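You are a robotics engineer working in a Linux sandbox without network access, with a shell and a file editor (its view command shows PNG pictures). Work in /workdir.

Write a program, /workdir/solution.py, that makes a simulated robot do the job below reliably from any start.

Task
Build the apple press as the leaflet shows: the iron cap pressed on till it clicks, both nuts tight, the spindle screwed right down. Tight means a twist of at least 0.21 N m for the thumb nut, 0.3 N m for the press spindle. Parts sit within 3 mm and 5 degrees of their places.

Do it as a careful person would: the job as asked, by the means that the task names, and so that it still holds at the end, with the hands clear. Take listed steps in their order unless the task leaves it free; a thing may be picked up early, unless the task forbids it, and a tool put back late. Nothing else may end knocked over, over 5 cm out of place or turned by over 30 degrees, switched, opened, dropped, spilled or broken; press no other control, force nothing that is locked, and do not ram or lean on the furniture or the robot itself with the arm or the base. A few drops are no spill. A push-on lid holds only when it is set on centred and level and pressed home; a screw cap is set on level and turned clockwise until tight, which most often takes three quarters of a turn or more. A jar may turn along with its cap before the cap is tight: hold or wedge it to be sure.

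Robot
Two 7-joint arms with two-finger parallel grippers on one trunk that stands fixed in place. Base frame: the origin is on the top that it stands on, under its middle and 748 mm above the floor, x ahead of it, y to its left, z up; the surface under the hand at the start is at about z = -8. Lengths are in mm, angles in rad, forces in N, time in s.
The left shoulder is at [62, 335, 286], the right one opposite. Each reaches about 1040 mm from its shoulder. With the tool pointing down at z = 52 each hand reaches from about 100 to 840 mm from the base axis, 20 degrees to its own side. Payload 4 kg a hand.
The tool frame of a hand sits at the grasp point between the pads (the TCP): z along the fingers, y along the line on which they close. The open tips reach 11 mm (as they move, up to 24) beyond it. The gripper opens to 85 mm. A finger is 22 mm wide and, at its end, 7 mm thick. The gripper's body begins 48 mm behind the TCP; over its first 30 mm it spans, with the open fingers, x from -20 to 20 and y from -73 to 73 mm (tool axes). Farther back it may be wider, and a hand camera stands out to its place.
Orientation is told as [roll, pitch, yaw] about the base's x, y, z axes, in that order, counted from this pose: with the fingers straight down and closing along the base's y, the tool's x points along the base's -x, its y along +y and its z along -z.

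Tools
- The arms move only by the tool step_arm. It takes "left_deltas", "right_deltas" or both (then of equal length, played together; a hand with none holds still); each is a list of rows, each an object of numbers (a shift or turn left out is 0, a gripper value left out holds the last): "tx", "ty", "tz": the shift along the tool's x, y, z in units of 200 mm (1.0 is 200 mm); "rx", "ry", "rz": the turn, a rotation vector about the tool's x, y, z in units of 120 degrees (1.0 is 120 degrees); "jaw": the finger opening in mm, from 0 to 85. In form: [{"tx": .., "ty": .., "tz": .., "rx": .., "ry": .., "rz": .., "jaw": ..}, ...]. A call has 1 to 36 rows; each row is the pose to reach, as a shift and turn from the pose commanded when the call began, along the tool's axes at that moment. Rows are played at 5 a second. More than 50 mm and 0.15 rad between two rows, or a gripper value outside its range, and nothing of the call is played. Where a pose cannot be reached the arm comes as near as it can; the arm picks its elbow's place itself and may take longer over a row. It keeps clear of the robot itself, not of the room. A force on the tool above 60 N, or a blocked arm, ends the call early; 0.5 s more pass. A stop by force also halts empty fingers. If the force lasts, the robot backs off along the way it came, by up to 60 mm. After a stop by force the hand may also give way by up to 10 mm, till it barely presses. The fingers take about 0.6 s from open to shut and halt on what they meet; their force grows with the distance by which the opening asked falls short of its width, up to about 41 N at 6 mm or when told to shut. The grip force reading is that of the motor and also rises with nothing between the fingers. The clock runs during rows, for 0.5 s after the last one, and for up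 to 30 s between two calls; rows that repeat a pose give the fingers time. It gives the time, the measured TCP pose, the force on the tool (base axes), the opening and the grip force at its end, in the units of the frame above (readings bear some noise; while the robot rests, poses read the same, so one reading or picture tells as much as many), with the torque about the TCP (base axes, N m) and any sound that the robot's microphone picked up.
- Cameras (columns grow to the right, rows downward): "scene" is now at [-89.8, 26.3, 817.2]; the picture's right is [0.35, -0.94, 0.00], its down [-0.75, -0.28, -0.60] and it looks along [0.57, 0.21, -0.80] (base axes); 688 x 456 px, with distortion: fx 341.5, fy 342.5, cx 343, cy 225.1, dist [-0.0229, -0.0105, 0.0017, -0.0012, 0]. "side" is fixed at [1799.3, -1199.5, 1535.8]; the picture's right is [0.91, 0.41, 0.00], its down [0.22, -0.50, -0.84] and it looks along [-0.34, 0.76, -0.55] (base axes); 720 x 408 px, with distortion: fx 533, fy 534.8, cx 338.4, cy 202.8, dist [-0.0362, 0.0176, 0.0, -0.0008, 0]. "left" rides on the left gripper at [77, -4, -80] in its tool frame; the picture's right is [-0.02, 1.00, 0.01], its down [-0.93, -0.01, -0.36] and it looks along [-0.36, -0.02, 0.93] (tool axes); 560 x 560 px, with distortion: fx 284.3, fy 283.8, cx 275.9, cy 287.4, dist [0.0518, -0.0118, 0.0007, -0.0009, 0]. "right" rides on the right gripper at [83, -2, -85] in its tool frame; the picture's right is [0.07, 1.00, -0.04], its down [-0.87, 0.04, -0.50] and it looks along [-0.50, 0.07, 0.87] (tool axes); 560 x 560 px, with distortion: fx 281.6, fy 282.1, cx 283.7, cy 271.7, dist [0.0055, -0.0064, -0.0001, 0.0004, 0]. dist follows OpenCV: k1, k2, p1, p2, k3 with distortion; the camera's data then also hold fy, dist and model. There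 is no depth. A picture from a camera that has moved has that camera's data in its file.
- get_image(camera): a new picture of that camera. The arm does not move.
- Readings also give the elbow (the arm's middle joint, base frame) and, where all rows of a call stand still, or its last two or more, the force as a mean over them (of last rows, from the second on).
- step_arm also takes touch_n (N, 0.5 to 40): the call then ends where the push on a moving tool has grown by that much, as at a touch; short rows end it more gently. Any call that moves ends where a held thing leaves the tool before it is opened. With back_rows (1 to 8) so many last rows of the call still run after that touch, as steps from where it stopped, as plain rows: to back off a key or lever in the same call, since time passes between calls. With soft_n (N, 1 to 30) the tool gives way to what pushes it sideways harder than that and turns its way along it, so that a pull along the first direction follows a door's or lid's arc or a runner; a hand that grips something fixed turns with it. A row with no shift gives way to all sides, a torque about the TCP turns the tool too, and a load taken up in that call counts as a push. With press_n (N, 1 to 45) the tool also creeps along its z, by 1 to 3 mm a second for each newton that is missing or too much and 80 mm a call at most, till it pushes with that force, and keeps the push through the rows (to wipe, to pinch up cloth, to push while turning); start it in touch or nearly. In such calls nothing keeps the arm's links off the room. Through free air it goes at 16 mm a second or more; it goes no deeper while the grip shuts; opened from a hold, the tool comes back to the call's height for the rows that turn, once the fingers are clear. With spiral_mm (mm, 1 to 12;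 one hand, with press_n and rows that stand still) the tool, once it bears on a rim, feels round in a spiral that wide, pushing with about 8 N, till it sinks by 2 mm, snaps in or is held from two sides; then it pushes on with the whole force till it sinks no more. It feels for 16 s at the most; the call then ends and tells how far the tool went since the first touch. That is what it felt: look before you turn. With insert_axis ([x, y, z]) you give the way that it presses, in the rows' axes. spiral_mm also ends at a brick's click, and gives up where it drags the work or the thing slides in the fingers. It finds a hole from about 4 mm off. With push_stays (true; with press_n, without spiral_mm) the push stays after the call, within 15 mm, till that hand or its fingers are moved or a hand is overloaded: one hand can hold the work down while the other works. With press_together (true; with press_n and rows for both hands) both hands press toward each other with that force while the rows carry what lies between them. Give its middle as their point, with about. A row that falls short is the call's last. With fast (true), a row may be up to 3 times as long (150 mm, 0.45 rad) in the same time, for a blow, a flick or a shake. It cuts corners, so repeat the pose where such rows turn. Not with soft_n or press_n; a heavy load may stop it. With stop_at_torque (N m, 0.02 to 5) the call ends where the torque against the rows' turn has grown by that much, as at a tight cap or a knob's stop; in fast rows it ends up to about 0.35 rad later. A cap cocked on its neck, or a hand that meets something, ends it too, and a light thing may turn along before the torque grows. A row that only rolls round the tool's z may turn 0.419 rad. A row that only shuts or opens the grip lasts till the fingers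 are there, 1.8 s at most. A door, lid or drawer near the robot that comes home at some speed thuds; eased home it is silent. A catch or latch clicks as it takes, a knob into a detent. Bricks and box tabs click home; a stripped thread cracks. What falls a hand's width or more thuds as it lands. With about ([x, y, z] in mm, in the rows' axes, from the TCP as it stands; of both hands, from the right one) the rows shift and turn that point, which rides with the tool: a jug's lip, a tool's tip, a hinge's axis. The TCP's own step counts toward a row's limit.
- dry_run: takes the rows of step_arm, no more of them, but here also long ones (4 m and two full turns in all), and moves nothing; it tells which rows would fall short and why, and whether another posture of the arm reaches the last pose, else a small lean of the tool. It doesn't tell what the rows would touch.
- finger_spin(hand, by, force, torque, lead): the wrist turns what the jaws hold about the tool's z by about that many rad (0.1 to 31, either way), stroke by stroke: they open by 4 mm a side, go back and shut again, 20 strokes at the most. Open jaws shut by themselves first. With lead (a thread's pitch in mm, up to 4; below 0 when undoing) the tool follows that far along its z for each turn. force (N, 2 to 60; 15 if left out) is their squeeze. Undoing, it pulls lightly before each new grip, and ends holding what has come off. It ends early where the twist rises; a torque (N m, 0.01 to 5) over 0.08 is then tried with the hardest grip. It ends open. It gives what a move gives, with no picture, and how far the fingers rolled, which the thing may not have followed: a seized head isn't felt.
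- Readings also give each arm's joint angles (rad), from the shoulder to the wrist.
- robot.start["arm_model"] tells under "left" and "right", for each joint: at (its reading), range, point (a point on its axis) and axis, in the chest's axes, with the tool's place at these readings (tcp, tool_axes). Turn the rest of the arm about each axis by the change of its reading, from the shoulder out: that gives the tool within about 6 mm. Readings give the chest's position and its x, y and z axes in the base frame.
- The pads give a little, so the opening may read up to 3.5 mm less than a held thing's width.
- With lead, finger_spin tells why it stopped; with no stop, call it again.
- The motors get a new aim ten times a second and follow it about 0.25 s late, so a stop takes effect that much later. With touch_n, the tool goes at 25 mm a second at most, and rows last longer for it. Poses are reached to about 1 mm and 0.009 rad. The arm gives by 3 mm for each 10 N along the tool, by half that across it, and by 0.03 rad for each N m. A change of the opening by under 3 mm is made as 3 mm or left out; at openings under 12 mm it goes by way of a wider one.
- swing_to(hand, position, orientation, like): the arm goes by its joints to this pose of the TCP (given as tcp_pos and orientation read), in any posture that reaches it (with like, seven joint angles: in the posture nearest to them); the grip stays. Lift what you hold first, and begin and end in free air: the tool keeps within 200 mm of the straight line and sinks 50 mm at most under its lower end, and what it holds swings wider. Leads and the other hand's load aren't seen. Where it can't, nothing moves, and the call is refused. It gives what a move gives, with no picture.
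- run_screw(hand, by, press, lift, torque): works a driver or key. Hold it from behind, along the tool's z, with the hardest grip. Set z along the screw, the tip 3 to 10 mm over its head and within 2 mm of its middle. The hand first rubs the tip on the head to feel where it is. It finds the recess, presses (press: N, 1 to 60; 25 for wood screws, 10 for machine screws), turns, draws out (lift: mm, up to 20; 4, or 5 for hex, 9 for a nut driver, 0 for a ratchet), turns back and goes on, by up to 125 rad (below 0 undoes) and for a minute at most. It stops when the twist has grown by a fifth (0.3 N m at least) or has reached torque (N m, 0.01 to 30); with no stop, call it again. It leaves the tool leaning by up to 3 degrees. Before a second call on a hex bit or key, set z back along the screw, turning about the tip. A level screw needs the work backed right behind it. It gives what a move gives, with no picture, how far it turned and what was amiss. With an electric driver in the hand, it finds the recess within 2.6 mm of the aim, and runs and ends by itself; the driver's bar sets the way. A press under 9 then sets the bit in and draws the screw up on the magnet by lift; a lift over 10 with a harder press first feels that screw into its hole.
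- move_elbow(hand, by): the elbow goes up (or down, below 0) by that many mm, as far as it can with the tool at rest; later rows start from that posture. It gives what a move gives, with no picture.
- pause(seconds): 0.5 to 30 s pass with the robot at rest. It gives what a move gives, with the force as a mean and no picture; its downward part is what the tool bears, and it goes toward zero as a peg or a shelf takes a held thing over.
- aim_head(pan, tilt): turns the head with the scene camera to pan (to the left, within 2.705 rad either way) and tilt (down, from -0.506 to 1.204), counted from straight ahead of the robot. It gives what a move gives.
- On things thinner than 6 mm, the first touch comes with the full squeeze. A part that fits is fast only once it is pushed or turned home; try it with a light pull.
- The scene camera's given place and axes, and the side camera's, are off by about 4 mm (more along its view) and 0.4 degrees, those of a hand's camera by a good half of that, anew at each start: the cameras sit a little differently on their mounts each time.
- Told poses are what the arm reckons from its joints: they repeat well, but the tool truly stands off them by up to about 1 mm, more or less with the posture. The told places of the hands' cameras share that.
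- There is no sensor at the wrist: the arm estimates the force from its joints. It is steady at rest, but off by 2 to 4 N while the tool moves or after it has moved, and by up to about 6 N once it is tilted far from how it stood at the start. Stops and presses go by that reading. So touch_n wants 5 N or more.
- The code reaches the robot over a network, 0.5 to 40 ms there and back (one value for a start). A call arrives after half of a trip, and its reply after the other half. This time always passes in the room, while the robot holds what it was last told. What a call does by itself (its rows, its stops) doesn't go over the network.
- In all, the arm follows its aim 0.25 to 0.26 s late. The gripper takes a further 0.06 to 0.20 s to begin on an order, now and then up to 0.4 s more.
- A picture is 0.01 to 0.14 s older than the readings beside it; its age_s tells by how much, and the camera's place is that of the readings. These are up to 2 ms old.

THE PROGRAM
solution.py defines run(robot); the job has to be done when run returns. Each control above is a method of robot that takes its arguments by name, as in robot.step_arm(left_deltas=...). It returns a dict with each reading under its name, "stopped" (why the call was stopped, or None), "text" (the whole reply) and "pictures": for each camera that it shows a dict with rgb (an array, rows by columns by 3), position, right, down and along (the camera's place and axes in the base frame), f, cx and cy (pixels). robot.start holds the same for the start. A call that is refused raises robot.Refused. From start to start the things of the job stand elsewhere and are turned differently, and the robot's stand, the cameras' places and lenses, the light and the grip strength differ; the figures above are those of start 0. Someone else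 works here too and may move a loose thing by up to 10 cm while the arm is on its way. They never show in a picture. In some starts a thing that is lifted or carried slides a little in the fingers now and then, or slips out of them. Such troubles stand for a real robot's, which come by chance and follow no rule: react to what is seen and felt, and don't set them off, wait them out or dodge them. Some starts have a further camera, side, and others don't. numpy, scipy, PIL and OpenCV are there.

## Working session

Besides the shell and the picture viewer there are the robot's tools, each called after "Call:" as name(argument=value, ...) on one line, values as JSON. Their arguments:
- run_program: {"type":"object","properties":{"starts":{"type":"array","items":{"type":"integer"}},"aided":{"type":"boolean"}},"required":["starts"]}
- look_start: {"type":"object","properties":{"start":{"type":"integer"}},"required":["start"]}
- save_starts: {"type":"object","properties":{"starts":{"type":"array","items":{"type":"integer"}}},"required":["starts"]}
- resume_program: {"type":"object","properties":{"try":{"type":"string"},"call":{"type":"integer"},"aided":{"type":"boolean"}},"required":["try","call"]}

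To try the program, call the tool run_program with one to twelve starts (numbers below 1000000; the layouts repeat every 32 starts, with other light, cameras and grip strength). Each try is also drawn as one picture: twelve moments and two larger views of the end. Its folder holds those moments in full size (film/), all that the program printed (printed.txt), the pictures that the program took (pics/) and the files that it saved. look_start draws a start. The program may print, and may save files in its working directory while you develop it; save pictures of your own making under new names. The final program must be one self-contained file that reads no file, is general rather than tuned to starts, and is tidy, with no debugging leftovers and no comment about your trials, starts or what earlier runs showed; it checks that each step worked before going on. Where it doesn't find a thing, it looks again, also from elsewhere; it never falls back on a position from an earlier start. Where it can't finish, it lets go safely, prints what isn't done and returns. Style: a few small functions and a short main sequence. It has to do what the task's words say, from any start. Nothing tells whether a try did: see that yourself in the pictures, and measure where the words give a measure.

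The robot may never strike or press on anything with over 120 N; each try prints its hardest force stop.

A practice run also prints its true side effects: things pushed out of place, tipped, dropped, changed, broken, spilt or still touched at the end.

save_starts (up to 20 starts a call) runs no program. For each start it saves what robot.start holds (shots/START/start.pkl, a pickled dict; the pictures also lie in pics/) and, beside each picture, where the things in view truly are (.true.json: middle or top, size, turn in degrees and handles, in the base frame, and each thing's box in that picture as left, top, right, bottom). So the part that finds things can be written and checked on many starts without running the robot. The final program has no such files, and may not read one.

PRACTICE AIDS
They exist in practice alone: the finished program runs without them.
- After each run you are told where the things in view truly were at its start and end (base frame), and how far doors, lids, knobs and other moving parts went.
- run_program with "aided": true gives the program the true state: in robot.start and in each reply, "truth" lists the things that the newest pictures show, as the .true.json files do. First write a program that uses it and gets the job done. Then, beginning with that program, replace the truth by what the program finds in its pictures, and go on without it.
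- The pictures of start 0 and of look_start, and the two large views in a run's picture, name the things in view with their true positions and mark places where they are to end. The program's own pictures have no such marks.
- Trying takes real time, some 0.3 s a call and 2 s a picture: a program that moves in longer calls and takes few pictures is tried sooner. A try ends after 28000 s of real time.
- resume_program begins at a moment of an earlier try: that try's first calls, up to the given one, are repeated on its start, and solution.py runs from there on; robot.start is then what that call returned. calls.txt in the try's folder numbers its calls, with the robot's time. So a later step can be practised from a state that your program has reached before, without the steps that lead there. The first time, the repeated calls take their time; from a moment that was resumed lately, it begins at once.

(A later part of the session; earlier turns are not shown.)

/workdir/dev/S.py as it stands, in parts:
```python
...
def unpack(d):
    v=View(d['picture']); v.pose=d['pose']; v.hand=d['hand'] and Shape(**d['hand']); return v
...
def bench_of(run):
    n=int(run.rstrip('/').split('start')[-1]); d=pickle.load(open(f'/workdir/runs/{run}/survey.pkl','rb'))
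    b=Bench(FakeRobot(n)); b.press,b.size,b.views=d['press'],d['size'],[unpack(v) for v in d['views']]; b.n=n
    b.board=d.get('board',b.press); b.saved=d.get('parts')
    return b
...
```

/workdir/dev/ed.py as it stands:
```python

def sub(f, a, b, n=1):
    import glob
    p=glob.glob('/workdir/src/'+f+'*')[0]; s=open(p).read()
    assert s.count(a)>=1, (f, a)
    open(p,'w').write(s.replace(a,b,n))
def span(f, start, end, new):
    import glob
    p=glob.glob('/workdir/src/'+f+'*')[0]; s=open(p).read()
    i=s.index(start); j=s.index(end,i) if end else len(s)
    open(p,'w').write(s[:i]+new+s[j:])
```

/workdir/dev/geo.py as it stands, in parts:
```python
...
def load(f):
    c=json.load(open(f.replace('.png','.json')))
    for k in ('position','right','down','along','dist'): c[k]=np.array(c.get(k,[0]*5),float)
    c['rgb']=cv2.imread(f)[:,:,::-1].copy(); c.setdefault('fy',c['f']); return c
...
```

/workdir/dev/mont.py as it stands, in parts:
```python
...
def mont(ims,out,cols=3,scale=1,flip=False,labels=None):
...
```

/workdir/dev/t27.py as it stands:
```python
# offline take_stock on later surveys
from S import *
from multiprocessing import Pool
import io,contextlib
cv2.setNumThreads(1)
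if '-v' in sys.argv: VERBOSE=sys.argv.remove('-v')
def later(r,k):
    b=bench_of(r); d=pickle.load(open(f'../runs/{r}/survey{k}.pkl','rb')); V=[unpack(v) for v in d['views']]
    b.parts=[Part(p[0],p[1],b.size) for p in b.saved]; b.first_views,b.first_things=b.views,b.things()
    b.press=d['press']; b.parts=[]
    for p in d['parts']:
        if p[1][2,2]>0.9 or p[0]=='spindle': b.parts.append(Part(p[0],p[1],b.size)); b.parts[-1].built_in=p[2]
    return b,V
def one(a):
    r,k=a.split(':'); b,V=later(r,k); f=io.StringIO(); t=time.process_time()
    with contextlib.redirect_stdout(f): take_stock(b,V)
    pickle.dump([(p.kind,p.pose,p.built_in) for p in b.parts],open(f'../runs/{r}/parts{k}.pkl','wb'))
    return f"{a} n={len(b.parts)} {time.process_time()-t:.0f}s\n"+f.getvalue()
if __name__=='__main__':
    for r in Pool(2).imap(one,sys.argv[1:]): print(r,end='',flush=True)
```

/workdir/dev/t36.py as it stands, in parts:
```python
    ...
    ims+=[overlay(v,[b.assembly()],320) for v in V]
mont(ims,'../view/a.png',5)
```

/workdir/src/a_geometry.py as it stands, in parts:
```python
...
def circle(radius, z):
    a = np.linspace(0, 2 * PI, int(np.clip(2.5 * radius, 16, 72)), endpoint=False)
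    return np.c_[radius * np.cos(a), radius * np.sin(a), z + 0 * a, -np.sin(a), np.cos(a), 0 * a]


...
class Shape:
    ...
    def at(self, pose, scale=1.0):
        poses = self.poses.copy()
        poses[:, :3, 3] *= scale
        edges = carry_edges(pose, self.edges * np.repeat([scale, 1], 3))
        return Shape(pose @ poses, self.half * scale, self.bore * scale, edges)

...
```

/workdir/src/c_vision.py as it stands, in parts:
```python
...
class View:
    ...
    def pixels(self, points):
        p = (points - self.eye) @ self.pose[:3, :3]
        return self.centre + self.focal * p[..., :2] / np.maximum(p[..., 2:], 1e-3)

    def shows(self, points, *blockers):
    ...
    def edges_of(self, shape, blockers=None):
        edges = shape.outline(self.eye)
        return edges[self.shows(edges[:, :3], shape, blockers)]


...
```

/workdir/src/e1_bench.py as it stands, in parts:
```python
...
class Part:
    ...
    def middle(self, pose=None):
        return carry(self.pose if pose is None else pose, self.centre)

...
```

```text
                                                                                                                                                                                                                                                                                                                                                                                                                                                                                                                                                                                                                                                                                                                                                                                                                                                                                                                                                                                                                                                                                                                                                                                                       
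SUMMARY [] [] cpu 116 real 631 MB 240
Traceback (most recent call last):
  File "solution.py", line 1785, in run
    try: _run(robot)
         ~~~~^^^^^^^
  File "solution.py", line 1735, in run
    do_step(bench, done)
    ~~~~~~~^^^^^^^^^^^^^
  File "solution.py", line 1820, in do_step
    try: _do(bench, number)
         ~~~^^^^^^^^^^^^^^^
  File "solution.py", line 1722, in do_step
    return build_in(bench, number)
  File "solution.py", line 1681, in build_in
    part = bench.part_in(kind, seat.pose) or bring(bench, kind, seat._replace(pose=mouth(kind, seat.pose)))
                                             ~~~~~^^^^^^^^^^^^^^^^^^^^^^^^^^^^^^^^^^^^^^^^^^^^^^^^^^^^^^^^^
  File "solution.py", line 1670, in bring
    place = put(bench, move.seat)
  File "solution.py", line 1473, in put
    sight_hold(bench, views, trust)
    ~~~~~~~~~~^^^^^^^^^^^^^^^^^^^^^
  File "solution.py", line 1437, in sight_hold
    arm, part, pads = bench.arm, arm.held, bench.arm.pose @ shift(z=14)
                                 ^^^
UnboundLocalError: cannot access local variable 'arm' where it is not associated with a value

start 105: the simulator could not run this start; take another

start 107: the program crashed; ended at 167 s after 61 calls; force stops 0; side effects: press sieve is still touched; picture: runs/027_start107/film.png
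truly, at the start (base frame, mm): oak stave middle [758.0, -209.0, 67.0], turned -47.0 degrees; oak stave middle [717.0, -200.0, 67.0], turned -54.0 degrees; oak stave middle [698.0, -143.0, 67.0], turned -47.0 degrees; oak stave middle [668.0, -111.0, 67.0], turned -47.0 degrees; oak stave middle [617.0, -83.0, 67.0], turned -45.0 degrees; oak stave middle [683.0, -277.0, 67.0], turned -43.0 degrees; oak stave middle [653.0, -245.0, 67.0], turned -45.0 degrees; oak stave middle [623.0, -212.0, 67.0], turned -47.0 degrees; oak stave middle [572.0, -193.0, 67.0], turned -37.0 degrees; oak stave middle [563.0, -146.0, 67.0], turned -47.0 degrees; drain ring middle [421.0, 233.0, 16.0], turned 67.0 degrees; spout sieve middle [499.0, 177.0, 33.0], turned -32.0 degrees; basket hoop middle [312.0, 127.0, 20.0], turned 20.0 degrees; wooden plunger middle [142.0, 257.0, 63.0], turned 50.0 degrees; cross beam middle [755.0, -64.0, 22.0], turned -39.0 degrees; iron cap middle [326.0, 382.0, 19.0], turned 67.0 degrees
truly, at the end (base frame, mm): oak stave middle [758.0, -209.0, 67.0], turned -47.0 degrees; oak stave middle [717.0, -200.0, 67.0], turned -54.0 degrees; oak stave middle [698.0, -143.0, 67.0], turned -47.0 degrees; oak stave middle [668.0, -111.0, 67.0], turned -47.0 degrees; oak stave middle [617.0, -83.0, 67.0], turned -45.0 degrees; oak stave middle [683.0, -277.0, 67.0], turned -43.0 degrees; oak stave middle [653.0, -245.0, 67.0], turned -45.0 degrees; oak stave middle [623.0, -212.0, 67.0], turned -47.0 degrees; oak stave middle [572.0, -193.0, 67.0], turned -37.0 degrees; oak stave middle [563.0, -146.0, 67.0], turned -47.0 degrees; drain ring middle [421.0, 233.0, 16.0], turned 67.0 degrees; spout sieve middle [543.0, 58.0, 91.0], turned 132.0 degrees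; basket hoop middle [312.0, 127.0, 20.0], turned 20.0 degrees; wooden plunger middle [142.0, 257.0, 63.0], turned 50.0 degrees; cross beam middle [755.0, -64.0, 22.0], turned -39.0 degrees; iron cap middle [326.0, 382.0, 19.0], turned 67.0 degrees
                                                                                                                                                                                                                                                                                                                                                                                                                                                                                                                                                                                                                                                                                                                                                                                                                                                                                                                                                                                                                                                                                                                                                                                                       
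SUMMARY [] [] cpu 118 real 714 MB 241
Traceback (most recent call last):
  File "solution.py", line 1785, in run
    try: _run(robot)
         ~~~~^^^^^^^
  File "solution.py", line 1735, in run
    do_step(bench, done)
    ~~~~~~~^^^^^^^^^^^^^
  File "solution.py", line 1820, in do_step
    try: _do(bench, number)
         ~~~^^^^^^^^^^^^^^^
  File "solution.py", line 1722, in do_step
    return build_in(bench, number)
  File "solution.py", line 1681, in build_in
    part = bench.part_in(kind, seat.pose) or bring(bench, kind, seat._replace(pose=mouth(kind, seat.pose)))
                                             ~~~~~^^^^^^^^^^^^^^^^^^^^^^^^^^^^^^^^^^^^^^^^^^^^^^^^^^^^^^^^^
  File "solution.py", line 1670, in bring
    place = put(bench, move.seat)
  File "solution.py", line 1473, in put
    sight_hold(bench, views, trust)
    ~~~~~~~~~~^^^^^^^^^^^^^^^^^^^^^
  File "solution.py", line 1437, in sight_hold
    arm, part, pads = bench.arm, arm.held, bench.arm.pose @ shift(z=14)
                                 ^^^
UnboundLocalError: cannot access local variable 'arm' where it is not associated with a value

start 108: the program crashed; ended at 509 s after 260 calls; force stops 0; side effects: none; picture: runs/027_start108/film.png
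truly, at the start (base frame, mm): oak stave middle [537.0, -189.0, 63.0], turned -96.0 degrees; oak stave middle [541.0, -145.0, 63.0], turned -96.0 degrees; oak stave middle [525.0, -88.0, 63.0], turned -112.0 degrees; oak stave middle [551.0, -57.0, 63.0], turned -96.0 degrees; oak stave middle [555.0, -13.0, 63.0], turned 84.0 degrees; oak stave middle [458.0, -160.0, 63.0], turned -79.0 degrees; oak stave middle [423.0, -141.0, 63.0], turned -102.0 degrees; oak stave middle [425.0, -96.0, 63.0], turned -95.0 degrees; oak stave middle [450.0, -46.0, 63.0], turned 80.0 degrees; oak stave middle [455.0, -2.0, 63.0], turned -96.0 degrees; drain ring middle [688.0, 371.0, 12.0], turned 112.0 degrees; spout sieve middle [689.0, 235.0, 28.0], turned -100.0 degrees; basket hoop middle [372.0, 387.0, 11.0], turned 116.0 degrees; wooden plunger middle [418.0, 572.0, 60.0], turned 167.0 degrees; cross beam middle [598.0, -263.0, 6.0], turned 172.0 degrees; iron cap middle [718.0, 509.0, 14.0], turned -26.0 degrees
truly, at the end (base frame, mm): oak stave middle [537.0, -189.0, 63.0], turned -96.0 degrees; oak stave middle [541.0, -145.0, 63.0], turned -96.0 degrees; oak stave middle [525.0, -88.0, 63.0], turned -112.0 degrees; oak stave middle [551.0, -57.0, 63.0], turned -96.0 degrees; oak stave middle [555.0, -13.0, 63.0], turned 84.0 degrees; oak stave middle [458.0, -160.0, 63.0], turned -79.0 degrees; oak stave middle [423.0, -141.0, 63.0], turned -102.0 degrees; oak stave middle [425.0, -96.0, 63.0], turned -95.0 degrees; oak stave middle [450.0, -46.0, 63.0], turned 80.0 degrees; oak stave middle [455.0, -2.0, 63.0], turned -96.0 degrees; drain ring middle [688.0, 371.0, 12.0], turned 112.0 degrees; spout sieve middle [689.0, 235.0, 28.0], turned -100.0 degrees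; basket hoop middle [372.0, 387.0, 11.0], turned 116.0 degrees; wooden plunger middle [418.0, 572.0, 60.0], turned 167.0 degrees; cross beam middle [598.0, -263.0, 6.0], turned 172.0 degrees; iron cap middle [718.0, 509.0, 14.0], turned -26.0 degrees
                                                                                                                                                                                                                                                                                                                                                                                                                                                           
SUMMARY [(0, 1, "the fingers missed the sieve')", 167.1), (0, 2, "the fingers missed the sieve')", 258.0), (0, 3, "the sieve is no longer where it was')", 341.0), (0, 4, "the fingers missed the sieve')", 449.6)] [] cpu 212 real 1039 MB 311
Traceback (most recent call last):
  File "solution.py", line 1785, in run
    try: _run(robot)
         ~~~~^^^^^^^
  File "solution.py", line 1735, in run
    do_step(bench, done)
    ~~~~~~~^^^^^^^^^^^^^
  File "solution.py", line 1820, in do_step
    try: _do(bench, number)
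         ~~~^^^^^^^^^^^^^^^
  File "solution.py", line 1721, in do_step
    look_again(bench, number, attempt)
    ~~~~~~~~~~^^^^^^^^^^^^^^^^^^^^^^^^
  File "solution.py", line 1710, in look_again
    take_stock(bench, near + far, kind, find_in_seat(bench, kind, seat.pose, near))
    ~~~~~~~~~~^^^^^^^^^^^^^^^^^^^^^^^^^^^^^^^^^^^^^^^^^^^^^^^^^^^^^^^^^^^^^^^^^^^^^
  File "solution.py", line 1236, in take_stock
    search.add(kind, missing, rests, hints, 0.2 if thorough else 0.27)
    ~~~~~~~~~~^^^^^^^^^^^^^^^^^^^^^^^^^^^^^^^^^^^^^^^^^^^^^^^^^^^^^^^^
  File "solution.py", line 1147, in add
    things, poses = bench.things(), hints + (self.fallen(probe) if self.changes else [])
                                             ~~~~~~~~~~~^^^^^^^
  File "solution.py", line 1140, in fallen
    poses += tumbled_poses(part, self.changes, spot, 6)
             ~~~~~~~~~~~~~^^^^^^^^^^^^^^^^^^^^^^^^^^^^^
  File "solution.py", line 1018, in tumbled_poses
    scores = score(turns, middles)
  File "solution.py", line 1014, in score
    return (nearness * (0.5 + novelty(changes, points))).mean(1)
                              ~~~~~~~^^^^^^^^^^^^^^^^^
  File "solution.py", line 981, in novelty
    return (total[..., 0] + 0.3) / (total[..., 1] + 1.5)
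            ~~~~~^^^^^^^^
TypeError: 'int' object is not subscriptable

start 109: the program crashed; ended at 321 s after 127 calls; force stops 0; side effects: press sieve is still touched; picture: runs/027_start109/film.png
truly, at the start (base frame, mm): oak stave middle [277.0, -197.0, 62.0], turned -148.0 degrees; oak stave middle [321.0, -188.0, 62.0], turned 40.0 degrees; oak stave middle [353.0, -158.0, 62.0], turned 43.0 degrees; oak stave middle [385.0, -128.0, 62.0], turned -137.0 degrees; oak stave middle [410.0, -83.0, 62.0], turned -136.0 degrees; oak stave middle [204.0, -133.0, 62.0], turned -150.0 degrees; oak stave middle [252.0, -115.0, 62.0], turned -137.0 degrees; oak stave middle [284.0, -85.0, 62.0], turned -134.0 degrees; oak stave middle [303.0, -31.0, 62.0], turned -119.0 degrees; oak stave middle [348.0, -25.0, 62.0], turned 46.0 degrees; drain ring middle [704.0, 135.0, 11.0], turned 7.0 degrees; spout sieve middle [683.0, 45.0, 28.0], turned -146.0 degrees; basket hoop middle [607.0, 216.0, 15.0], turned -118.0 degrees; wooden plunger middle [658.0, 431.0, 58.0], turned 145.0 degrees; cross beam middle [336.0, -259.0, 18.0], turned 44.0 degrees; iron cap middle [853.0, 211.0, 14.0], turned 169.0 degrees
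truly, at the end (base frame, mm): oak stave middle [277.0, -197.0, 62.0], turned -148.0 degrees; oak stave middle [321.0, -188.0, 62.0], turned 40.0 degrees; oak stave middle [353.0, -158.0, 62.0], turned 43.0 degrees; oak stave middle [385.0, -128.0, 62.0], turned -137.0 degrees; oak stave middle [410.0, -83.0, 62.0], turned -136.0 degrees; oak stave middle [204.0, -133.0, 62.0], turned -150.0 degrees; oak stave middle [252.0, -115.0, 62.0], turned -137.0 degrees; oak stave middle [284.0, -85.0, 62.0], turned -134.0 degrees; oak stave middle [303.0, -31.0, 62.0], turned -119.0 degrees; oak stave middle [348.0, -25.0, 62.0], turned 46.0 degrees; drain ring middle [704.0, 135.0, 11.0], turned 7.0 degrees; spout sieve middle [502.0, -68.0, 21.0], turned 0.0 degrees; basket hoop middle [607.0, 216.0, 15.0], turned -118.0 degrees; wooden plunger middle [658.0, 431.0, 58.0], turned 145.0 degrees; cross beam middle [336.0, -259.0, 18.0], turned 44.0 degrees; iron cap middle [853.0, 211.0, 14.0], turned 169.0 degrees
                                                                                                                                                                                                                                                                                                                                                                                                                                                                                                                                                                                                                                                                                                                                                                                                                                                                                                                                                                                                                                                                                                                                                                                  
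SUMMARY [] [(165.0, 'FALL sieve')] cpu 186 real 897 MB 297
Traceback (most recent call last):
  File "solution.py", line 1785, in run
    try: _run(robot)
         ~~~~^^^^^^^
  File "solution.py", line 1735, in run
    do_step(bench, done)
    ~~~~~~~^^^^^^^^^^^^^
  File "solution.py", line 1820, in do_step
    try: _do(bench, number)
         ~~~^^^^^^^^^^^^^^^
  File "solution.py", line 1722, in do_step
    return build_in(bench, number)
  File "solution.py", line 1681, in build_in
    part = bench.part_in(kind, seat.pose) or bring(bench, kind, seat._replace(pose=mouth(kind, seat.pose)))
                                             ~~~~~^^^^^^^^^^^^^^^^^^^^^^^^^^^^^^^^^^^^^^^^^^^^^^^^^^^^^^^^^
  File "solution.py", line 1670, in bring
    place = put(bench, move.seat)
  File "solution.py", line 1473, in put
    sight_hold(bench, views, trust)
    ~~~~~~~~~~^^^^^^^^^^^^^^^^^^^^^
  File "solution.py", line 1437, in sight_hold
    arm, part, pads = bench.arm, arm.held, bench.arm.pose @ shift(z=14)
                                 ^^^
UnboundLocalError: cannot access local variable 'arm' where it is not associated with a value

start 110: the program crashed; ended at 172 s after 75 calls; force stops 0; side effects: press sieve is still touched; picture: runs/027_start110/film.png
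truly, at the start (base frame, mm): oak stave middle [574.0, -36.0, 58.0], turned -88.0 degrees; oak stave middle [566.0, 22.0, 58.0], turned -81.0 degrees; oak stave middle [592.0, 59.0, 58.0], turned 94.0 degrees; oak stave middle [588.0, 101.0, 58.0], turned -85.0 degrees; oak stave middle [584.0, 144.0, 58.0], turned -85.0 degrees; oak stave middle [502.0, -35.0, 58.0], turned -85.0 degrees; oak stave middle [518.0, 19.0, 58.0], turned -96.0 degrees; oak stave middle [494.0, 50.0, 58.0], turned -85.0 degrees; oak stave middle [491.0, 93.0, 58.0], turned -85.0 degrees; oak stave middle [504.0, 145.0, 58.0], turned -80.0 degrees; drain ring middle [589.0, 514.0, 8.0], turned 102.0 degrees; spout sieve middle [622.0, 417.0, 25.0], turned -75.0 degrees; basket hoop middle [448.0, 502.0, 12.0], turned -78.0 degrees; wooden plunger middle [380.0, 692.0, 54.0], turned -18.0 degrees; cross beam middle [655.0, 46.0, 15.0], turned -96.0 degrees; iron cap middle [655.0, 617.0, 11.0], turned -37.0 degrees
truly, at the end (base frame, mm): oak stave middle [574.0, -36.0, 58.0], turned -88.0 degrees; oak stave middle [566.0, 22.0, 58.0], turned -81.0 degrees; oak stave middle [592.0, 59.0, 58.0], turned 94.0 degrees; oak stave middle [588.0, 101.0, 58.0], turned -85.0 degrees; oak stave middle [584.0, 144.0, 58.0], turned -85.0 degrees; oak stave middle [502.0, -35.0, 58.0], turned -85.0 degrees; oak stave middle [518.0, 19.0, 58.0], turned -96.0 degrees; oak stave middle [494.0, 50.0, 58.0], turned -85.0 degrees; oak stave middle [491.0, 93.0, 58.0], turned -85.0 degrees; oak stave middle [504.0, 145.0, 58.0], turned -80.0 degrees; drain ring middle [589.0, 514.0, 8.0], turned 102.0 degrees; spout sieve middle [591.0, 303.0, 83.0], turned -85.0 degrees; basket hoop middle [448.0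, 502.0, 12.0], turned -78.0 degrees; wooden plunger middle [380.0, 692.0, 54.0], turned -18.0 degrees; cross beam middle [655.0, 46.0, 15.0], turned -96.0 degrees; iron cap middle [655.0, 617.0, 11.0], turned -37.0 degrees
                                                                                                                                                                                                                                                                                                                                                                                                                                                                                                                                                                                                                                                                                                                                                                                                                                                                                                                                                                                                                                                                                                                                                                                                       
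SUMMARY [] [] cpu 117 real 644 MB 240
Traceback (most recent call last):
  File "solution.py", line 1785, in run
    try: _run(robot)
         ~~~~^^^^^^^
  File "solution.py", line 1735, in run
    do_step(bench, done)
    ~~~~~~~^^^^^^^^^^^^^
  File "solution.py", line 1820, in do_step
    try: _do(bench, number)
         ~~~^^^^^^^^^^^^^^^
  File "solution.py", line 1722, in do_step
    return build_in(bench, number)
  File "solution.py", line 1681, in build_in
    part = bench.part_in(kind, seat.pose) or bring(bench, kind, seat._replace(pose=mouth(kind, seat.pose)))
                                             ~~~~~^^^^^^^^^^^^^^^^^^^^^^^^^^^^^^^^^^^^^^^^^^^^^^^^^^^^^^^^^
  File "solution.py", line 1670, in bring
    place = put(bench, move.seat)
  File "solution.py", line 1473, in put
    sight_hold(bench, views, trust)
    ~~~~~~~~~~^^^^^^^^^^^^^^^^^^^^^
  File "solution.py", line 1437, in sight_hold
    arm, part, pads = bench.arm, arm.held, bench.arm.pose @ shift(z=14)
                                 ^^^
UnboundLocalError: cannot access local variable 'arm' where it is not associated with a value

start 111: the program crashed; ended at 166 s after 69 calls; force stops 0; side effects: press sieve is still touched; picture: runs/027_start111/film.png
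truly, at the start (base frame, mm): oak stave middle [579.0, -179.0, 66.0], turned -75.0 degrees; oak stave middle [599.0, -122.0, 66.0], turned -89.0 degrees; oak stave middle [598.0, -76.0, 66.0], turned 89.0 degrees; oak stave middle [615.0, -23.0, 66.0], turned -81.0 degrees; oak stave middle [596.0, 16.0, 66.0], turned -89.0 degrees; oak stave middle [495.0, -170.0, 66.0], turned 95.0 degrees; oak stave middle [494.0, -124.0, 66.0], turned -89.0 degrees; oak stave middle [493.0, -78.0, 66.0], turned -89.0 degrees; oak stave middle [492.0, -32.0, 66.0], turned -88.0 degrees; oak stave middle [491.0, 14.0, 66.0], turned -89.0 degrees; drain ring middle [631.0, 381.0, 13.0], turned -33.0 degrees; spout sieve middle [700.0, 289.0, 31.0], turned -78.0 degrees; basket hoop middle [406.0, 524.0, 17.0], turned 144.0 degrees; wooden plunger middle [654.0, 582.0, 67.0], turned -86.0 degrees; cross beam middle [689.0, -131.0, 20.0], turned 72.0 degrees; iron cap middle [636.0, 488.0, 16.0], turned -90.0 degrees
truly, at the end (base frame, mm): oak stave middle [579.0, -179.0, 66.0], turned -75.0 degrees; oak stave middle [599.0, -122.0, 66.0], turned -89.0 degrees; oak stave middle [598.0, -76.0, 66.0], turned 89.0 degrees; oak stave middle [615.0, -23.0, 66.0], turned -81.0 degrees; oak stave middle [596.0, 16.0, 66.0], turned -89.0 degrees; oak stave middle [495.0, -170.0, 66.0], turned 95.0 degrees; oak stave middle [494.0, -124.0, 66.0], turned -89.0 degrees; oak stave middle [493.0, -78.0, 66.0], turned -89.0 degrees; oak stave middle [492.0, -32.0, 66.0], turned -88.0 degrees; oak stave middle [491.0, 14.0, 66.0], turned -89.0 degrees; drain ring middle [631.0, 381.0, 13.0], turned -33.0 degrees; spout sieve middle [616.0, 186.0, 90.0], turned -89.0 degrees; basket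 hoop middle [406.0, 524.0, 17.0], turned 144.0 degrees; wooden plunger middle [654.0, 582.0, 67.0], turned -86.0 degrees; cross beam middle [689.0, -131.0, 20.0], turned 72.0 degrees; iron cap middle [636.0, 488.0, 16.0], turned -90.0 degrees
                                                                                                                                                                                                                                                                                                                                                                                                                                                                                                                                                                                                                                                                                                                                                                                                                                                                                                                                                                                                                                                                                                                                                                                                       
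SUMMARY [] [] cpu 123 real 709 MB 241
Traceback (most recent call last):
  File "solution.py", line 1785, in run
    try: _run(robot)
         ~~~~^^^^^^^
  File "solution.py", line 1735, in run
    do_step(bench, done)
    ~~~~~~~^^^^^^^^^^^^^
  File "solution.py", line 1820, in do_step
    try: _do(bench, number)
         ~~~^^^^^^^^^^^^^^^
  File "solution.py", line 1722, in do_step
    return build_in(bench, number)
  File "solution.py", line 1681, in build_in
    part = bench.part_in(kind, seat.pose) or bring(bench, kind, seat._replace(pose=mouth(kind, seat.pose)))
                                             ~~~~~^^^^^^^^^^^^^^^^^^^^^^^^^^^^^^^^^^^^^^^^^^^^^^^^^^^^^^^^^
  File "solution.py", line 1670, in bring
    place = put(bench, move.seat)
  File "solution.py", line 1473, in put
    sight_hold(bench, views, trust)
    ~~~~~~~~~~^^^^^^^^^^^^^^^^^^^^^
  File "solution.py", line 1437, in sight_hold
    arm, part, pads = bench.arm, arm.held, bench.arm.pose @ shift(z=14)
                                 ^^^
UnboundLocalError: cannot access local variable 'arm' where it is not associated with a value

start 112: the program crashed; ended at 273 s after 113 calls; force stops 0; side effects: press sieve is still touched; picture: runs/027_start112/film.png
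truly, at the start (base frame, mm): oak stave middle [554.0, -226.0, 60.0], turned -92.0 degrees; oak stave middle [537.0, -186.0, 60.0], turned -97.0 degrees; oak stave middle [533.0, -139.0, 60.0], turned -95.0 degrees; oak stave middle [534.0, -94.0, 60.0], turned -97.0 degrees; oak stave middle [539.0, -46.0, 60.0], turned -101.0 degrees; oak stave middle [455.0, -223.0, 60.0], turned -92.0 degrees; oak stave middle [429.0, -181.0, 60.0], turned -73.0 degrees; oak stave middle [458.0, -137.0, 60.0], turned -92.0 degrees; oak stave middle [440.0, -92.0, 60.0], turned -75.0 degrees; oak stave middle [436.0, -47.0, 60.0], turned -80.0 degrees; drain ring middle [666.0, 489.0, 8.0], turned 147.0 degrees; spout sieve middle [632.0, 202.0, 27.0], turned -101.0 degrees; basket hoop middle [417.0, 277.0, 14.0], turned 52.0 degrees; wooden plunger middle [364.0, 472.0, 57.0], turned 2.0 degrees; cross beam middle [653.0, -132.0, 16.0], turned 89.0 degrees; iron cap middle [696.0, 284.0, 13.0], turned -161.0 degrees
truly, at the end (base frame, mm): oak stave middle [554.0, -226.0, 60.0], turned -92.0 degrees; oak stave middle [537.0, -186.0, 60.0], turned -97.0 degrees; oak stave middle [533.0, -139.0, 60.0], turned -95.0 degrees; oak stave middle [534.0, -94.0, 60.0], turned -97.0 degrees; oak stave middle [539.0, -46.0, 60.0], turned -101.0 degrees; oak stave middle [455.0, -223.0, 60.0], turned -92.0 degrees; oak stave middle [429.0, -181.0, 60.0], turned -73.0 degrees; oak stave middle [458.0, -137.0, 60.0], turned -92.0 degrees; oak stave middle [440.0, -92.0, 60.0], turned -75.0 degrees; oak stave middle [436.0, -47.0, 60.0], turned -80.0 degrees; drain ring middle [666.0, 489.0, 8.0], turned 147.0 degrees; spout sieve middle [585.0, 107.0, 84.0], turned 88.0 degrees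; basket hoop middle [417.0, 277.0, 14.0], turned 52.0 degrees; wooden plunger middle [364.0, 472.0, 57.0], turned 2.0 degrees; cross beam middle [653.0, -132.0, 16.0], turned 89.0 degrees; iron cap middle [696.0, 284.0, 13.0], turned -161.0 degrees
                                                                                                                                                                                                                                                                                                                                                                                                                                                                                                                                                                                                                                                                                                                                                                                                                                                                                                                                                                                                                                                                                                                                                                                  
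SUMMARY [] [(170.8, 'FALL sieve')] cpu 141 real 797 MB 304
Traceback (most recent call last):
  File "solution.py", line 1785, in run
    try: _run(robot)
         ~~~~^^^^^^^
  File "solution.py", line 1735, in run
    do_step(bench, done)
    ~~~~~~~^^^^^^^^^^^^^
  File "solution.py", line 1820, in do_step
    try: _do(bench, number)
         ~~~^^^^^^^^^^^^^^^
  File "solution.py", line 1722, in do_step
    return build_in(bench, number)
  File "solution.py", line 1681, in build_in
    part = bench.part_in(kind, seat.pose) or bring(bench, kind, seat._replace(pose=mouth(kind, seat.pose)))
                                             ~~~~~^^^^^^^^^^^^^^^^^^^^^^^^^^^^^^^^^^^^^^^^^^^^^^^^^^^^^^^^^
  File "solution.py", line 1670, in bring
    place = put(bench, move.seat)
  File "solution.py", line 1473, in put
    sight_hold(bench, views, trust)
    ~~~~~~~~~~^^^^^^^^^^^^^^^^^^^^^
  File "solution.py", line 1437, in sight_hold
    arm, part, pads = bench.arm, arm.held, bench.arm.pose @ shift(z=14)
                                 ^^^
UnboundLocalError: cannot access local variable 'arm' where it is not associated with a value

start 113: the program crashed; ended at 296 s after 133 calls; force stops 0; side effects: press sieve is still touched; picture: runs/027_start113/film.png
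truly, at the start (base frame, mm): oak stave middle [534.0, -165.0, 66.0], turned -89.0 degrees; oak stave middle [514.0, -119.0, 66.0], turned 92.0 degrees; oak stave middle [532.0, -73.0, 66.0], turned -89.0 degrees; oak stave middle [513.0, -22.0, 66.0], turned 103.0 degrees; oak stave middle [548.0, 23.0, 66.0], turned -85.0 degrees; oak stave middle [429.0, -166.0, 66.0], turned -89.0 degrees; oak stave middle [429.0, -121.0, 66.0], turned -89.0 degrees; oak stave middle [428.0, -75.0, 66.0], turned -89.0 degrees; oak stave middle [405.0, -9.0, 66.0], turned 116.0 degrees; oak stave middle [427.0, 16.0, 66.0], turned -89.0 degrees; drain ring middle [668.0, 387.0, 13.0], turned 0.0 degrees; spout sieve middle [595.0, 311.0, 31.0], turned -82.0 degrees; basket hoop middle [402.0, 419.0, 17.0], turned 54.0 degrees; wooden plunger middle [405.0, 570.0, 67.0], turned 44.0 degrees; cross beam middle [616.0, -95.0, 20.0], turned -72.0 degrees; iron cap middle [577.0, 480.0, 16.0], turned -46.0 degrees
truly, at the end (base frame, mm): oak stave middle [534.0, -165.0, 66.0], turned -89.0 degrees; oak stave middle [514.0, -119.0, 66.0], turned 92.0 degrees; oak stave middle [532.0, -73.0, 66.0], turned -89.0 degrees; oak stave middle [513.0, -22.0, 66.0], turned 103.0 degrees; oak stave middle [548.0, 23.0, 66.0], turned -85.0 degrees; oak stave middle [429.0, -166.0, 66.0], turned -89.0 degrees; oak stave middle [429.0, -121.0, 66.0], turned -89.0 degrees; oak stave middle [428.0, -75.0, 66.0], turned -89.0 degrees; oak stave middle [405.0, -9.0, 66.0], turned 116.0 degrees; oak stave middle [427.0, 16.0, 66.0], turned -89.0 degrees; drain ring middle [668.0, 387.0, 13.0], turned 0.0 degrees; spout sieve middle [552.0, 188.0, 91.0], turned 91.0 degrees; basket hoop middle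 [402.0, 419.0, 17.0], turned 54.0 degrees; wooden plunger middle [405.0, 570.0, 67.0], turned 44.0 degrees; cross beam middle [616.0, -95.0, 20.0], turned -72.0 degrees; iron cap middle [577.0, 480.0, 16.0], turned -46.0 degrees
                                                                                                                                                                                                                                                                                                                                                                                                                                                                                                                                                                                                                                                                                                                                                                                                                                                                                                                                                                                                                                     
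SUMMARY [(0, 1, "the sieve slipped out of the fingers')", 179.7), (0, 2, "the arm did not get there')", 215.4)] [(179.7, 'stopped in row 6 (left hand): the held thing left ')] cpu 129 real 808 MB 242
Traceback (most recent call last):
  File "solution.py", line 1785, in run
    try: _run(robot)
         ~~~~^^^^^^^
  File "solution.py", line 1735, in run
    do_step(bench, done)
    ~~~~~~~^^^^^^^^^^^^^
  File "solution.py", line 1820, in do_step
    try: _do(bench, number)
         ~~~^^^^^^^^^^^^^^^
  File "solution.py", line 1722, in do_step
    return build_in(bench, number)
  File "solution.py", line 1681, in build_in
    part = bench.part_in(kind, seat.pose) or bring(bench, kind, seat._replace(pose=mouth(kind, seat.pose)))
                                             ~~~~~^^^^^^^^^^^^^^^^^^^^^^^^^^^^^^^^^^^^^^^^^^^^^^^^^^^^^^^^^
  File "solution.py", line 1670, in bring
    place = put(bench, move.seat)
  File "solution.py", line 1473, in put
    sight_hold(bench, views, trust)
    ~~~~~~~~~~^^^^^^^^^^^^^^^^^^^^^
  File "solution.py", line 1437, in sight_hold
    arm, part, pads = bench.arm, arm.held, bench.arm.pose @ shift(z=14)
                                 ^^^
UnboundLocalError: cannot access local variable 'arm' where it is not associated with a value

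start 114: the program crashed; ended at 167 s after 64 calls; force stops 0; side effects: press sieve is still touched; picture: runs/027_start114/film.png
truly, at the start (base frame, mm): oak stave middle [754.0, -215.0, 58.0], turned -48.0 degrees; oak stave middle [710.0, -192.0, 58.0], turned -39.0 degrees; oak stave middle [678.0, -158.0, 58.0], turned 144.0 degrees; oak stave middle [668.0, -120.0, 58.0], turned 134.0 degrees; oak stave middle [632.0, -106.0, 58.0], turned -46.0 degrees; oak stave middle [694.0, -267.0, 58.0], turned -58.0 degrees; oak stave middle [653.0, -249.0, 58.0], turned -48.0 degrees; oak stave middle [625.0, -217.0, 58.0], turned 135.0 degrees; oak stave middle [571.0, -195.0, 58.0], turned -44.0 degrees; oak stave middle [567.0, -154.0, 58.0], turned -48.0 degrees; drain ring middle [448.0, 202.0, 9.0], turned 90.0 degrees; spout sieve middle [511.0, 154.0, 25.0], turned -45.0 degrees; basket hoop middle [325.0, 86.0, 12.0], turned -61.0 degrees; wooden plunger middle [229.0, 216.0, 59.0], turned -130.0 degrees; cross beam middle [746.0, -118.0, 15.0], turned 144.0 degrees; iron cap middle [393.0, 370.0, 11.0], turned -119.0 degrees
truly, at the end (base frame, mm): oak stave middle [754.0, -215.0, 58.0], turned -48.0 degrees; oak stave middle [710.0, -192.0, 58.0], turned -39.0 degrees; oak stave middle [678.0, -158.0, 58.0], turned 144.0 degrees; oak stave middle [668.0, -120.0, 58.0], turned 134.0 degrees; oak stave middle [632.0, -106.0, 58.0], turned -46.0 degrees; oak stave middle [694.0, -267.0, 58.0], turned -58.0 degrees; oak stave middle [653.0, -249.0, 58.0], turned -48.0 degrees; oak stave middle [625.0, -217.0, 58.0], turned 135.0 degrees; oak stave middle [571.0, -195.0, 58.0], turned -44.0 degrees; oak stave middle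 [567.0, -154.0, 58.0], turned -48.0 degrees; drain ring middle [448.0, 202.0, 9.0], turned 90.0 degrees; spout sieve middle [550.0, 43.0, 84.0], turned -48.0 degrees; basket hoop middle [325.0, 86.0, 12.0], turned -61.0 degrees; wooden plunger middle [229.0, 216.0, 59.0], turned -130.0 degrees; cross beam middle [746.0, -118.0, 15.0], turned 144.0 degrees; iron cap middle [393.0, 370.0, 11.0], turned -119.0 degrees
                                                                                                                                                                                                                                                                                                                                                                                                                                                                                                                                                                                                                                                                                                                                                                                                                                                                                                                                                                                                                                                                                                                                                                                                       
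SUMMARY [] [] cpu 115 real 706 MB 240
Traceback (most recent call last):
  File "solution.py", line 1785, in run
    try: _run(robot)
         ~~~~^^^^^^^
  File "solution.py", line 1735, in run
    do_step(bench, done)
    ~~~~~~~^^^^^^^^^^^^^
  File "solution.py", line 1820, in do_step
    try: _do(bench, number)
         ~~~^^^^^^^^^^^^^^^
  File "solution.py", line 1722, in do_step
    return build_in(bench, number)
  File "solution.py", line 1681, in build_in
    part = bench.part_in(kind, seat.pose) or bring(bench, kind, seat._replace(pose=mouth(kind, seat.pose)))
                                             ~~~~~^^^^^^^^^^^^^^^^^^^^^^^^^^^^^^^^^^^^^^^^^^^^^^^^^^^^^^^^^
  File "solution.py", line 1670, in bring
    place = put(bench, move.seat)
  File "solution.py", line 1473, in put
    sight_hold(bench, views, trust)
    ~~~~~~~~~~^^^^^^^^^^^^^^^^^^^^^
  File "solution.py", line 1437, in sight_hold
    arm, part, pads = bench.arm, arm.held, bench.arm.pose @ shift(z=14)
                                 ^^^
UnboundLocalError: cannot access local variable 'arm' where it is not associated with a value
```

```bash
cd /workdir/dev && python3 - <<'E'
from ed import *
sub('f2_','arm, part, pads = bench.arm, arm.held,','arm, part, pads = bench.arm, bench.arm.held,')
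E
cut -c1-170 ../runs/027_start108/printed.txt | grep -a -v "host\| at \| shut \|elbow" | head -48; echo; grep -a -B3 -A8 "MISHAP 0 1" ../runs/027_start113/printed.txt | cut -c1-330; grep -a -A12 "LET FALL" ../runs/027_start109/printed.txt | cut -c1-170
cat > t38.py <<'E'
# t38.py RUN K x,y,z [x,y,z...]: crops round points in survey K with the known parts drawn
from t27 import *
r,k=sys.argv[1:3]; b=bench_of(r); d=pickle.load(open(f'../runs/{r}/survey{k if k!="1" else ""}.pkl','rb')); V=[unpack(v) for v in d['views']]
P=[Part(p[0],p[1],b.size) for p in d['parts']]; ims=[]
for a in sys.argv[3:]:
    c=np.array(eval(a),float); W=sorted((v for v in V if v.shows(c[None])[0]),key=lambda v:norm(v.eye-c))
    for v in (W*5)[:5]:
        uv=v.pixels(c); R=80*v.focal[0]/norm(v.eye-c); s=150/R
        im=cv2.warpAffine(np.uint8(v.image.clip(0,255))[:,:,::-1],np.array([[s,0,150-s*uv[0]],[0,s,150-s*uv[1]]]),(300,300),flags=cv2.INTER_CUBIC)
        for p in P:
            if norm(p.middle()-c)<70:
                for q in (v.pixels(v.edges_of(p.shape.at(p.pose))[:,:3])-uv)*s+150: cv2.circle(im,tuple(np.int32(q)),1,(255,0,0),-1)
        ims.append(im)
mont(ims,'../view/a.png',5)
E
python3 t38.py 027_start108 1 689,235,28 418,572,40 658,-288,15
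```

```text
       press spotted 0.67
       seen z 7.5
       press [511.57 156.94   7.78   0.     0.    -6.01] 0.962 [ 2.26  2.78  1.89  0.03  0.1  -0.09] [-0.22  0.79  0.43  0.17  0.22 -0.11] (0.72, 5185) (0.83, 3406)
       found hoop 0.6 1.0 [372. 388.  15.] [0.12 0.01 0.99]
       found beam 0.49 1.0 [ 598. -262.    7.] [-0. -0.  1.]
       found ring 0.68 1.0 [689. 371.  12.] [0. 0. 1.]
       found plunger 0.4 1.0 [420. 566.  30.] [ 0.08 -0.24  0.97]
       found stave 0.49 1.0 [551. -57.  63.] [0. 0. 1.]
       found stave 0.49 1.0 [451. -46.  63.] [ 0. -0.  1.]
       found stave 0.46 1.0 [425. -96.  63.] [0. 0. 1.]
       found stave 0.45 1.0 [ 542. -144.   63.] [0. 0. 1.]
       found stave 0.44 1.0 [ 459. -161.   63.] [0. 0. 1.]
       found stave 0.41 1.0 [525. -87.  64.] [ 0. -0.  1.]
       found stave 0.4 1.0 [ 423. -141.   63.] [-0. -0.  1.]
       found cap 0.54 1.0 [719. 509.  15.] [0. 0. 1.]
       found nut 0.6 1.0 [666. 174.  14.] [-0.  0.  1.]
       found nut 0.58 1.0 [654.  71.  14.] [-0. -0.  1.]
       found spindle 0.31 1.0 [535. 483.  18.] [-0.06  0.96  0.26]
       found sieve 0.48 1.0 [ 658. -286.   15.] [ 0.1  -0.06  0.99]
   [survey1]
== sieve right 10 15 0.0 True
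       pregrasp [-0.48 -1.15 -0.02 -0.1  -0.01  0.17] (0.65, 85)
!! MISHAP 0 1 Failed('the fingers missed the sieve') 167.1 []
       in seat? [ 0.58  0.35  0.39 -0.54  0.73  1.4 ] 0.13
   [survey2]
== sieve right 21 15 0.0 True
       pregrasp [-0.66 -0.17  0.05 -0.13  0.01 -0.08] (0.71, 85)
!! MISHAP 0 2 Failed('the fingers missed the sieve') 258.0 []
       in seat? [ 0.01 -0.3  -0.62  0.02 -0.3  -1.07] 0.11
       gone sieve 0.28 [ 660.99 -289.41   17.55]
       found sieve 0.28 1.0 [ 661. -289.   17.] [-0. -0.  1.]
   [survey3]
== sieve right 15 15 0.0 True
       pregrasp [-0.23  2.03 -0.    0.07  0.    1.66] (0.28, 78)
!! MISHAP 0 3 Failed('the sieve is no longer where it was') 341.0 []
       in seat? [-0.09  0.55 -0.7  -1.25 -0.16 -2.51] 0.13
       gone spindle 0.33 [535.58 482.77  17.59]
       found spindle 0.33 1.0 [536. 483.  18.] [-0.06  0.96  0.26]
   [survey4]
== sieve right 15 15 0.0 True
       pregrasp [ 1.22 -0.3  -0.02 -0.21  0.03 -0.46] (0.66, 84)
!! MISHAP 0 4 Failed('the fingers missed the sieve') 449.6 []
       in seat? [ 0.28  0.18  0.39 -0.62 -0.25 -0.3 ] 0.11
       gone sieve 0.22 [ 667.65 -288.57   17.43]
       gone spindle 0.32 [535.39 483.06  17.5 ]
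                                                                                                                                                                          
SUMMARY [(0, 1, "the fingers missed the sieve')", 167.1), (0, 2, "the fingers missed the sieve')", 258.0), (0, 3, "the sieve is no longer where it was')", 341.0), (0, 4, 
Traceback (most recent call last):

 177.2 at [ 0.4  -0.71  0.12  0.17  0.15  0.07] f [0.6 1.1 0.6] t [-0.13  0.04  0.08] o 21.1 0.0 []
 178.3 shut 4.0 [ 0.4  -0.41  1.22  0.17  0.15  0.07] f [0.8 1.  0.4] t [-0.15  0.07  0.04] o 4.1 35.5 []
  ** 179.7 stopped in row 6 (left hand): the held thing left the tool; the commanded pose is now the measured one
!! MISHAP 0 1 Failed('the sieve slipped out of the fingers') 179.7 ['stopped in row 6 (left hand): the held thing left the tool; the commanded pose is now the measured one']
 194.7 travel off [ 1.23 -1.66  4.42 -0.51 -0.8  -0.3 ] f [-2.5 -5.4 21.5] t [-0.52 -0.86 -0.22] o 86.4 2.9 []
 199.0 travel off [ 1.83 -2.26  4.32 -0.19 -0.81 -0.23] f [-1.2 -5.2 20.4] t [-0.64 -0.68 -0.19] o 86.4 3.5 []
 215.4 travel off [ 2.83 -1.56  4.12 -0.23 -0.92 -0.27] f [ 1.9 -2.7 18.2] t [-0.58 -0.31 -0.14] o 86.4 3.5 []
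!! MISHAP 0 2 Failed('the arm did not get there') 215.4 []
       in seat? [ 0.04  0.17 -0.22 -0.29  0.16  1.72] 0.13
   [survey2]
== sieve left 0 0 0.0 True
       pregrasp [-0.85  0.03  0.   -0.03  0.01  0.79] (0.77, 85)
!! LET FALL sieve 165.0 [138. 126. 209.]
!! MISHAP 0 1 Failed('let fall') 166.1 []
       in seat? [-0.02 -0.38  0.99  0.33  0.04 -0.27] 0.12
       gone sieve 0.11 [678.23  44.05  28.17]
       found sieve 0.63 1 [668.  65.   9.] [ 0.  1. -0.]
   [survey2]
       studied [668.  65.   9.] [-0.  1. -0.] 0.69
== sieve left 0 90 6.9 False
       pregrasp [-0.64 -0.01 -0.26 -0.05  0.5   0.01] (0.62, 68)
 303.9 at [ 0.43  0.16  0.42 -0.37 -0.06  0.03] f [0.4 2.1 1.9] t [-0.19  0.02 -0.02] o 48.0 0.1 []
 305.0 shut 31.5 [ 0.33  0.16 -0.08 -0.39  0.07  0.03] f [0.3 1.8 2.1] t [-0.25  0.    0.05] o 31.2 43.8 []
                                                                                                                                                                          
SUMMARY [] [(165.0, 'FALL sieve')] cpu 186 real 897 MB 297
```

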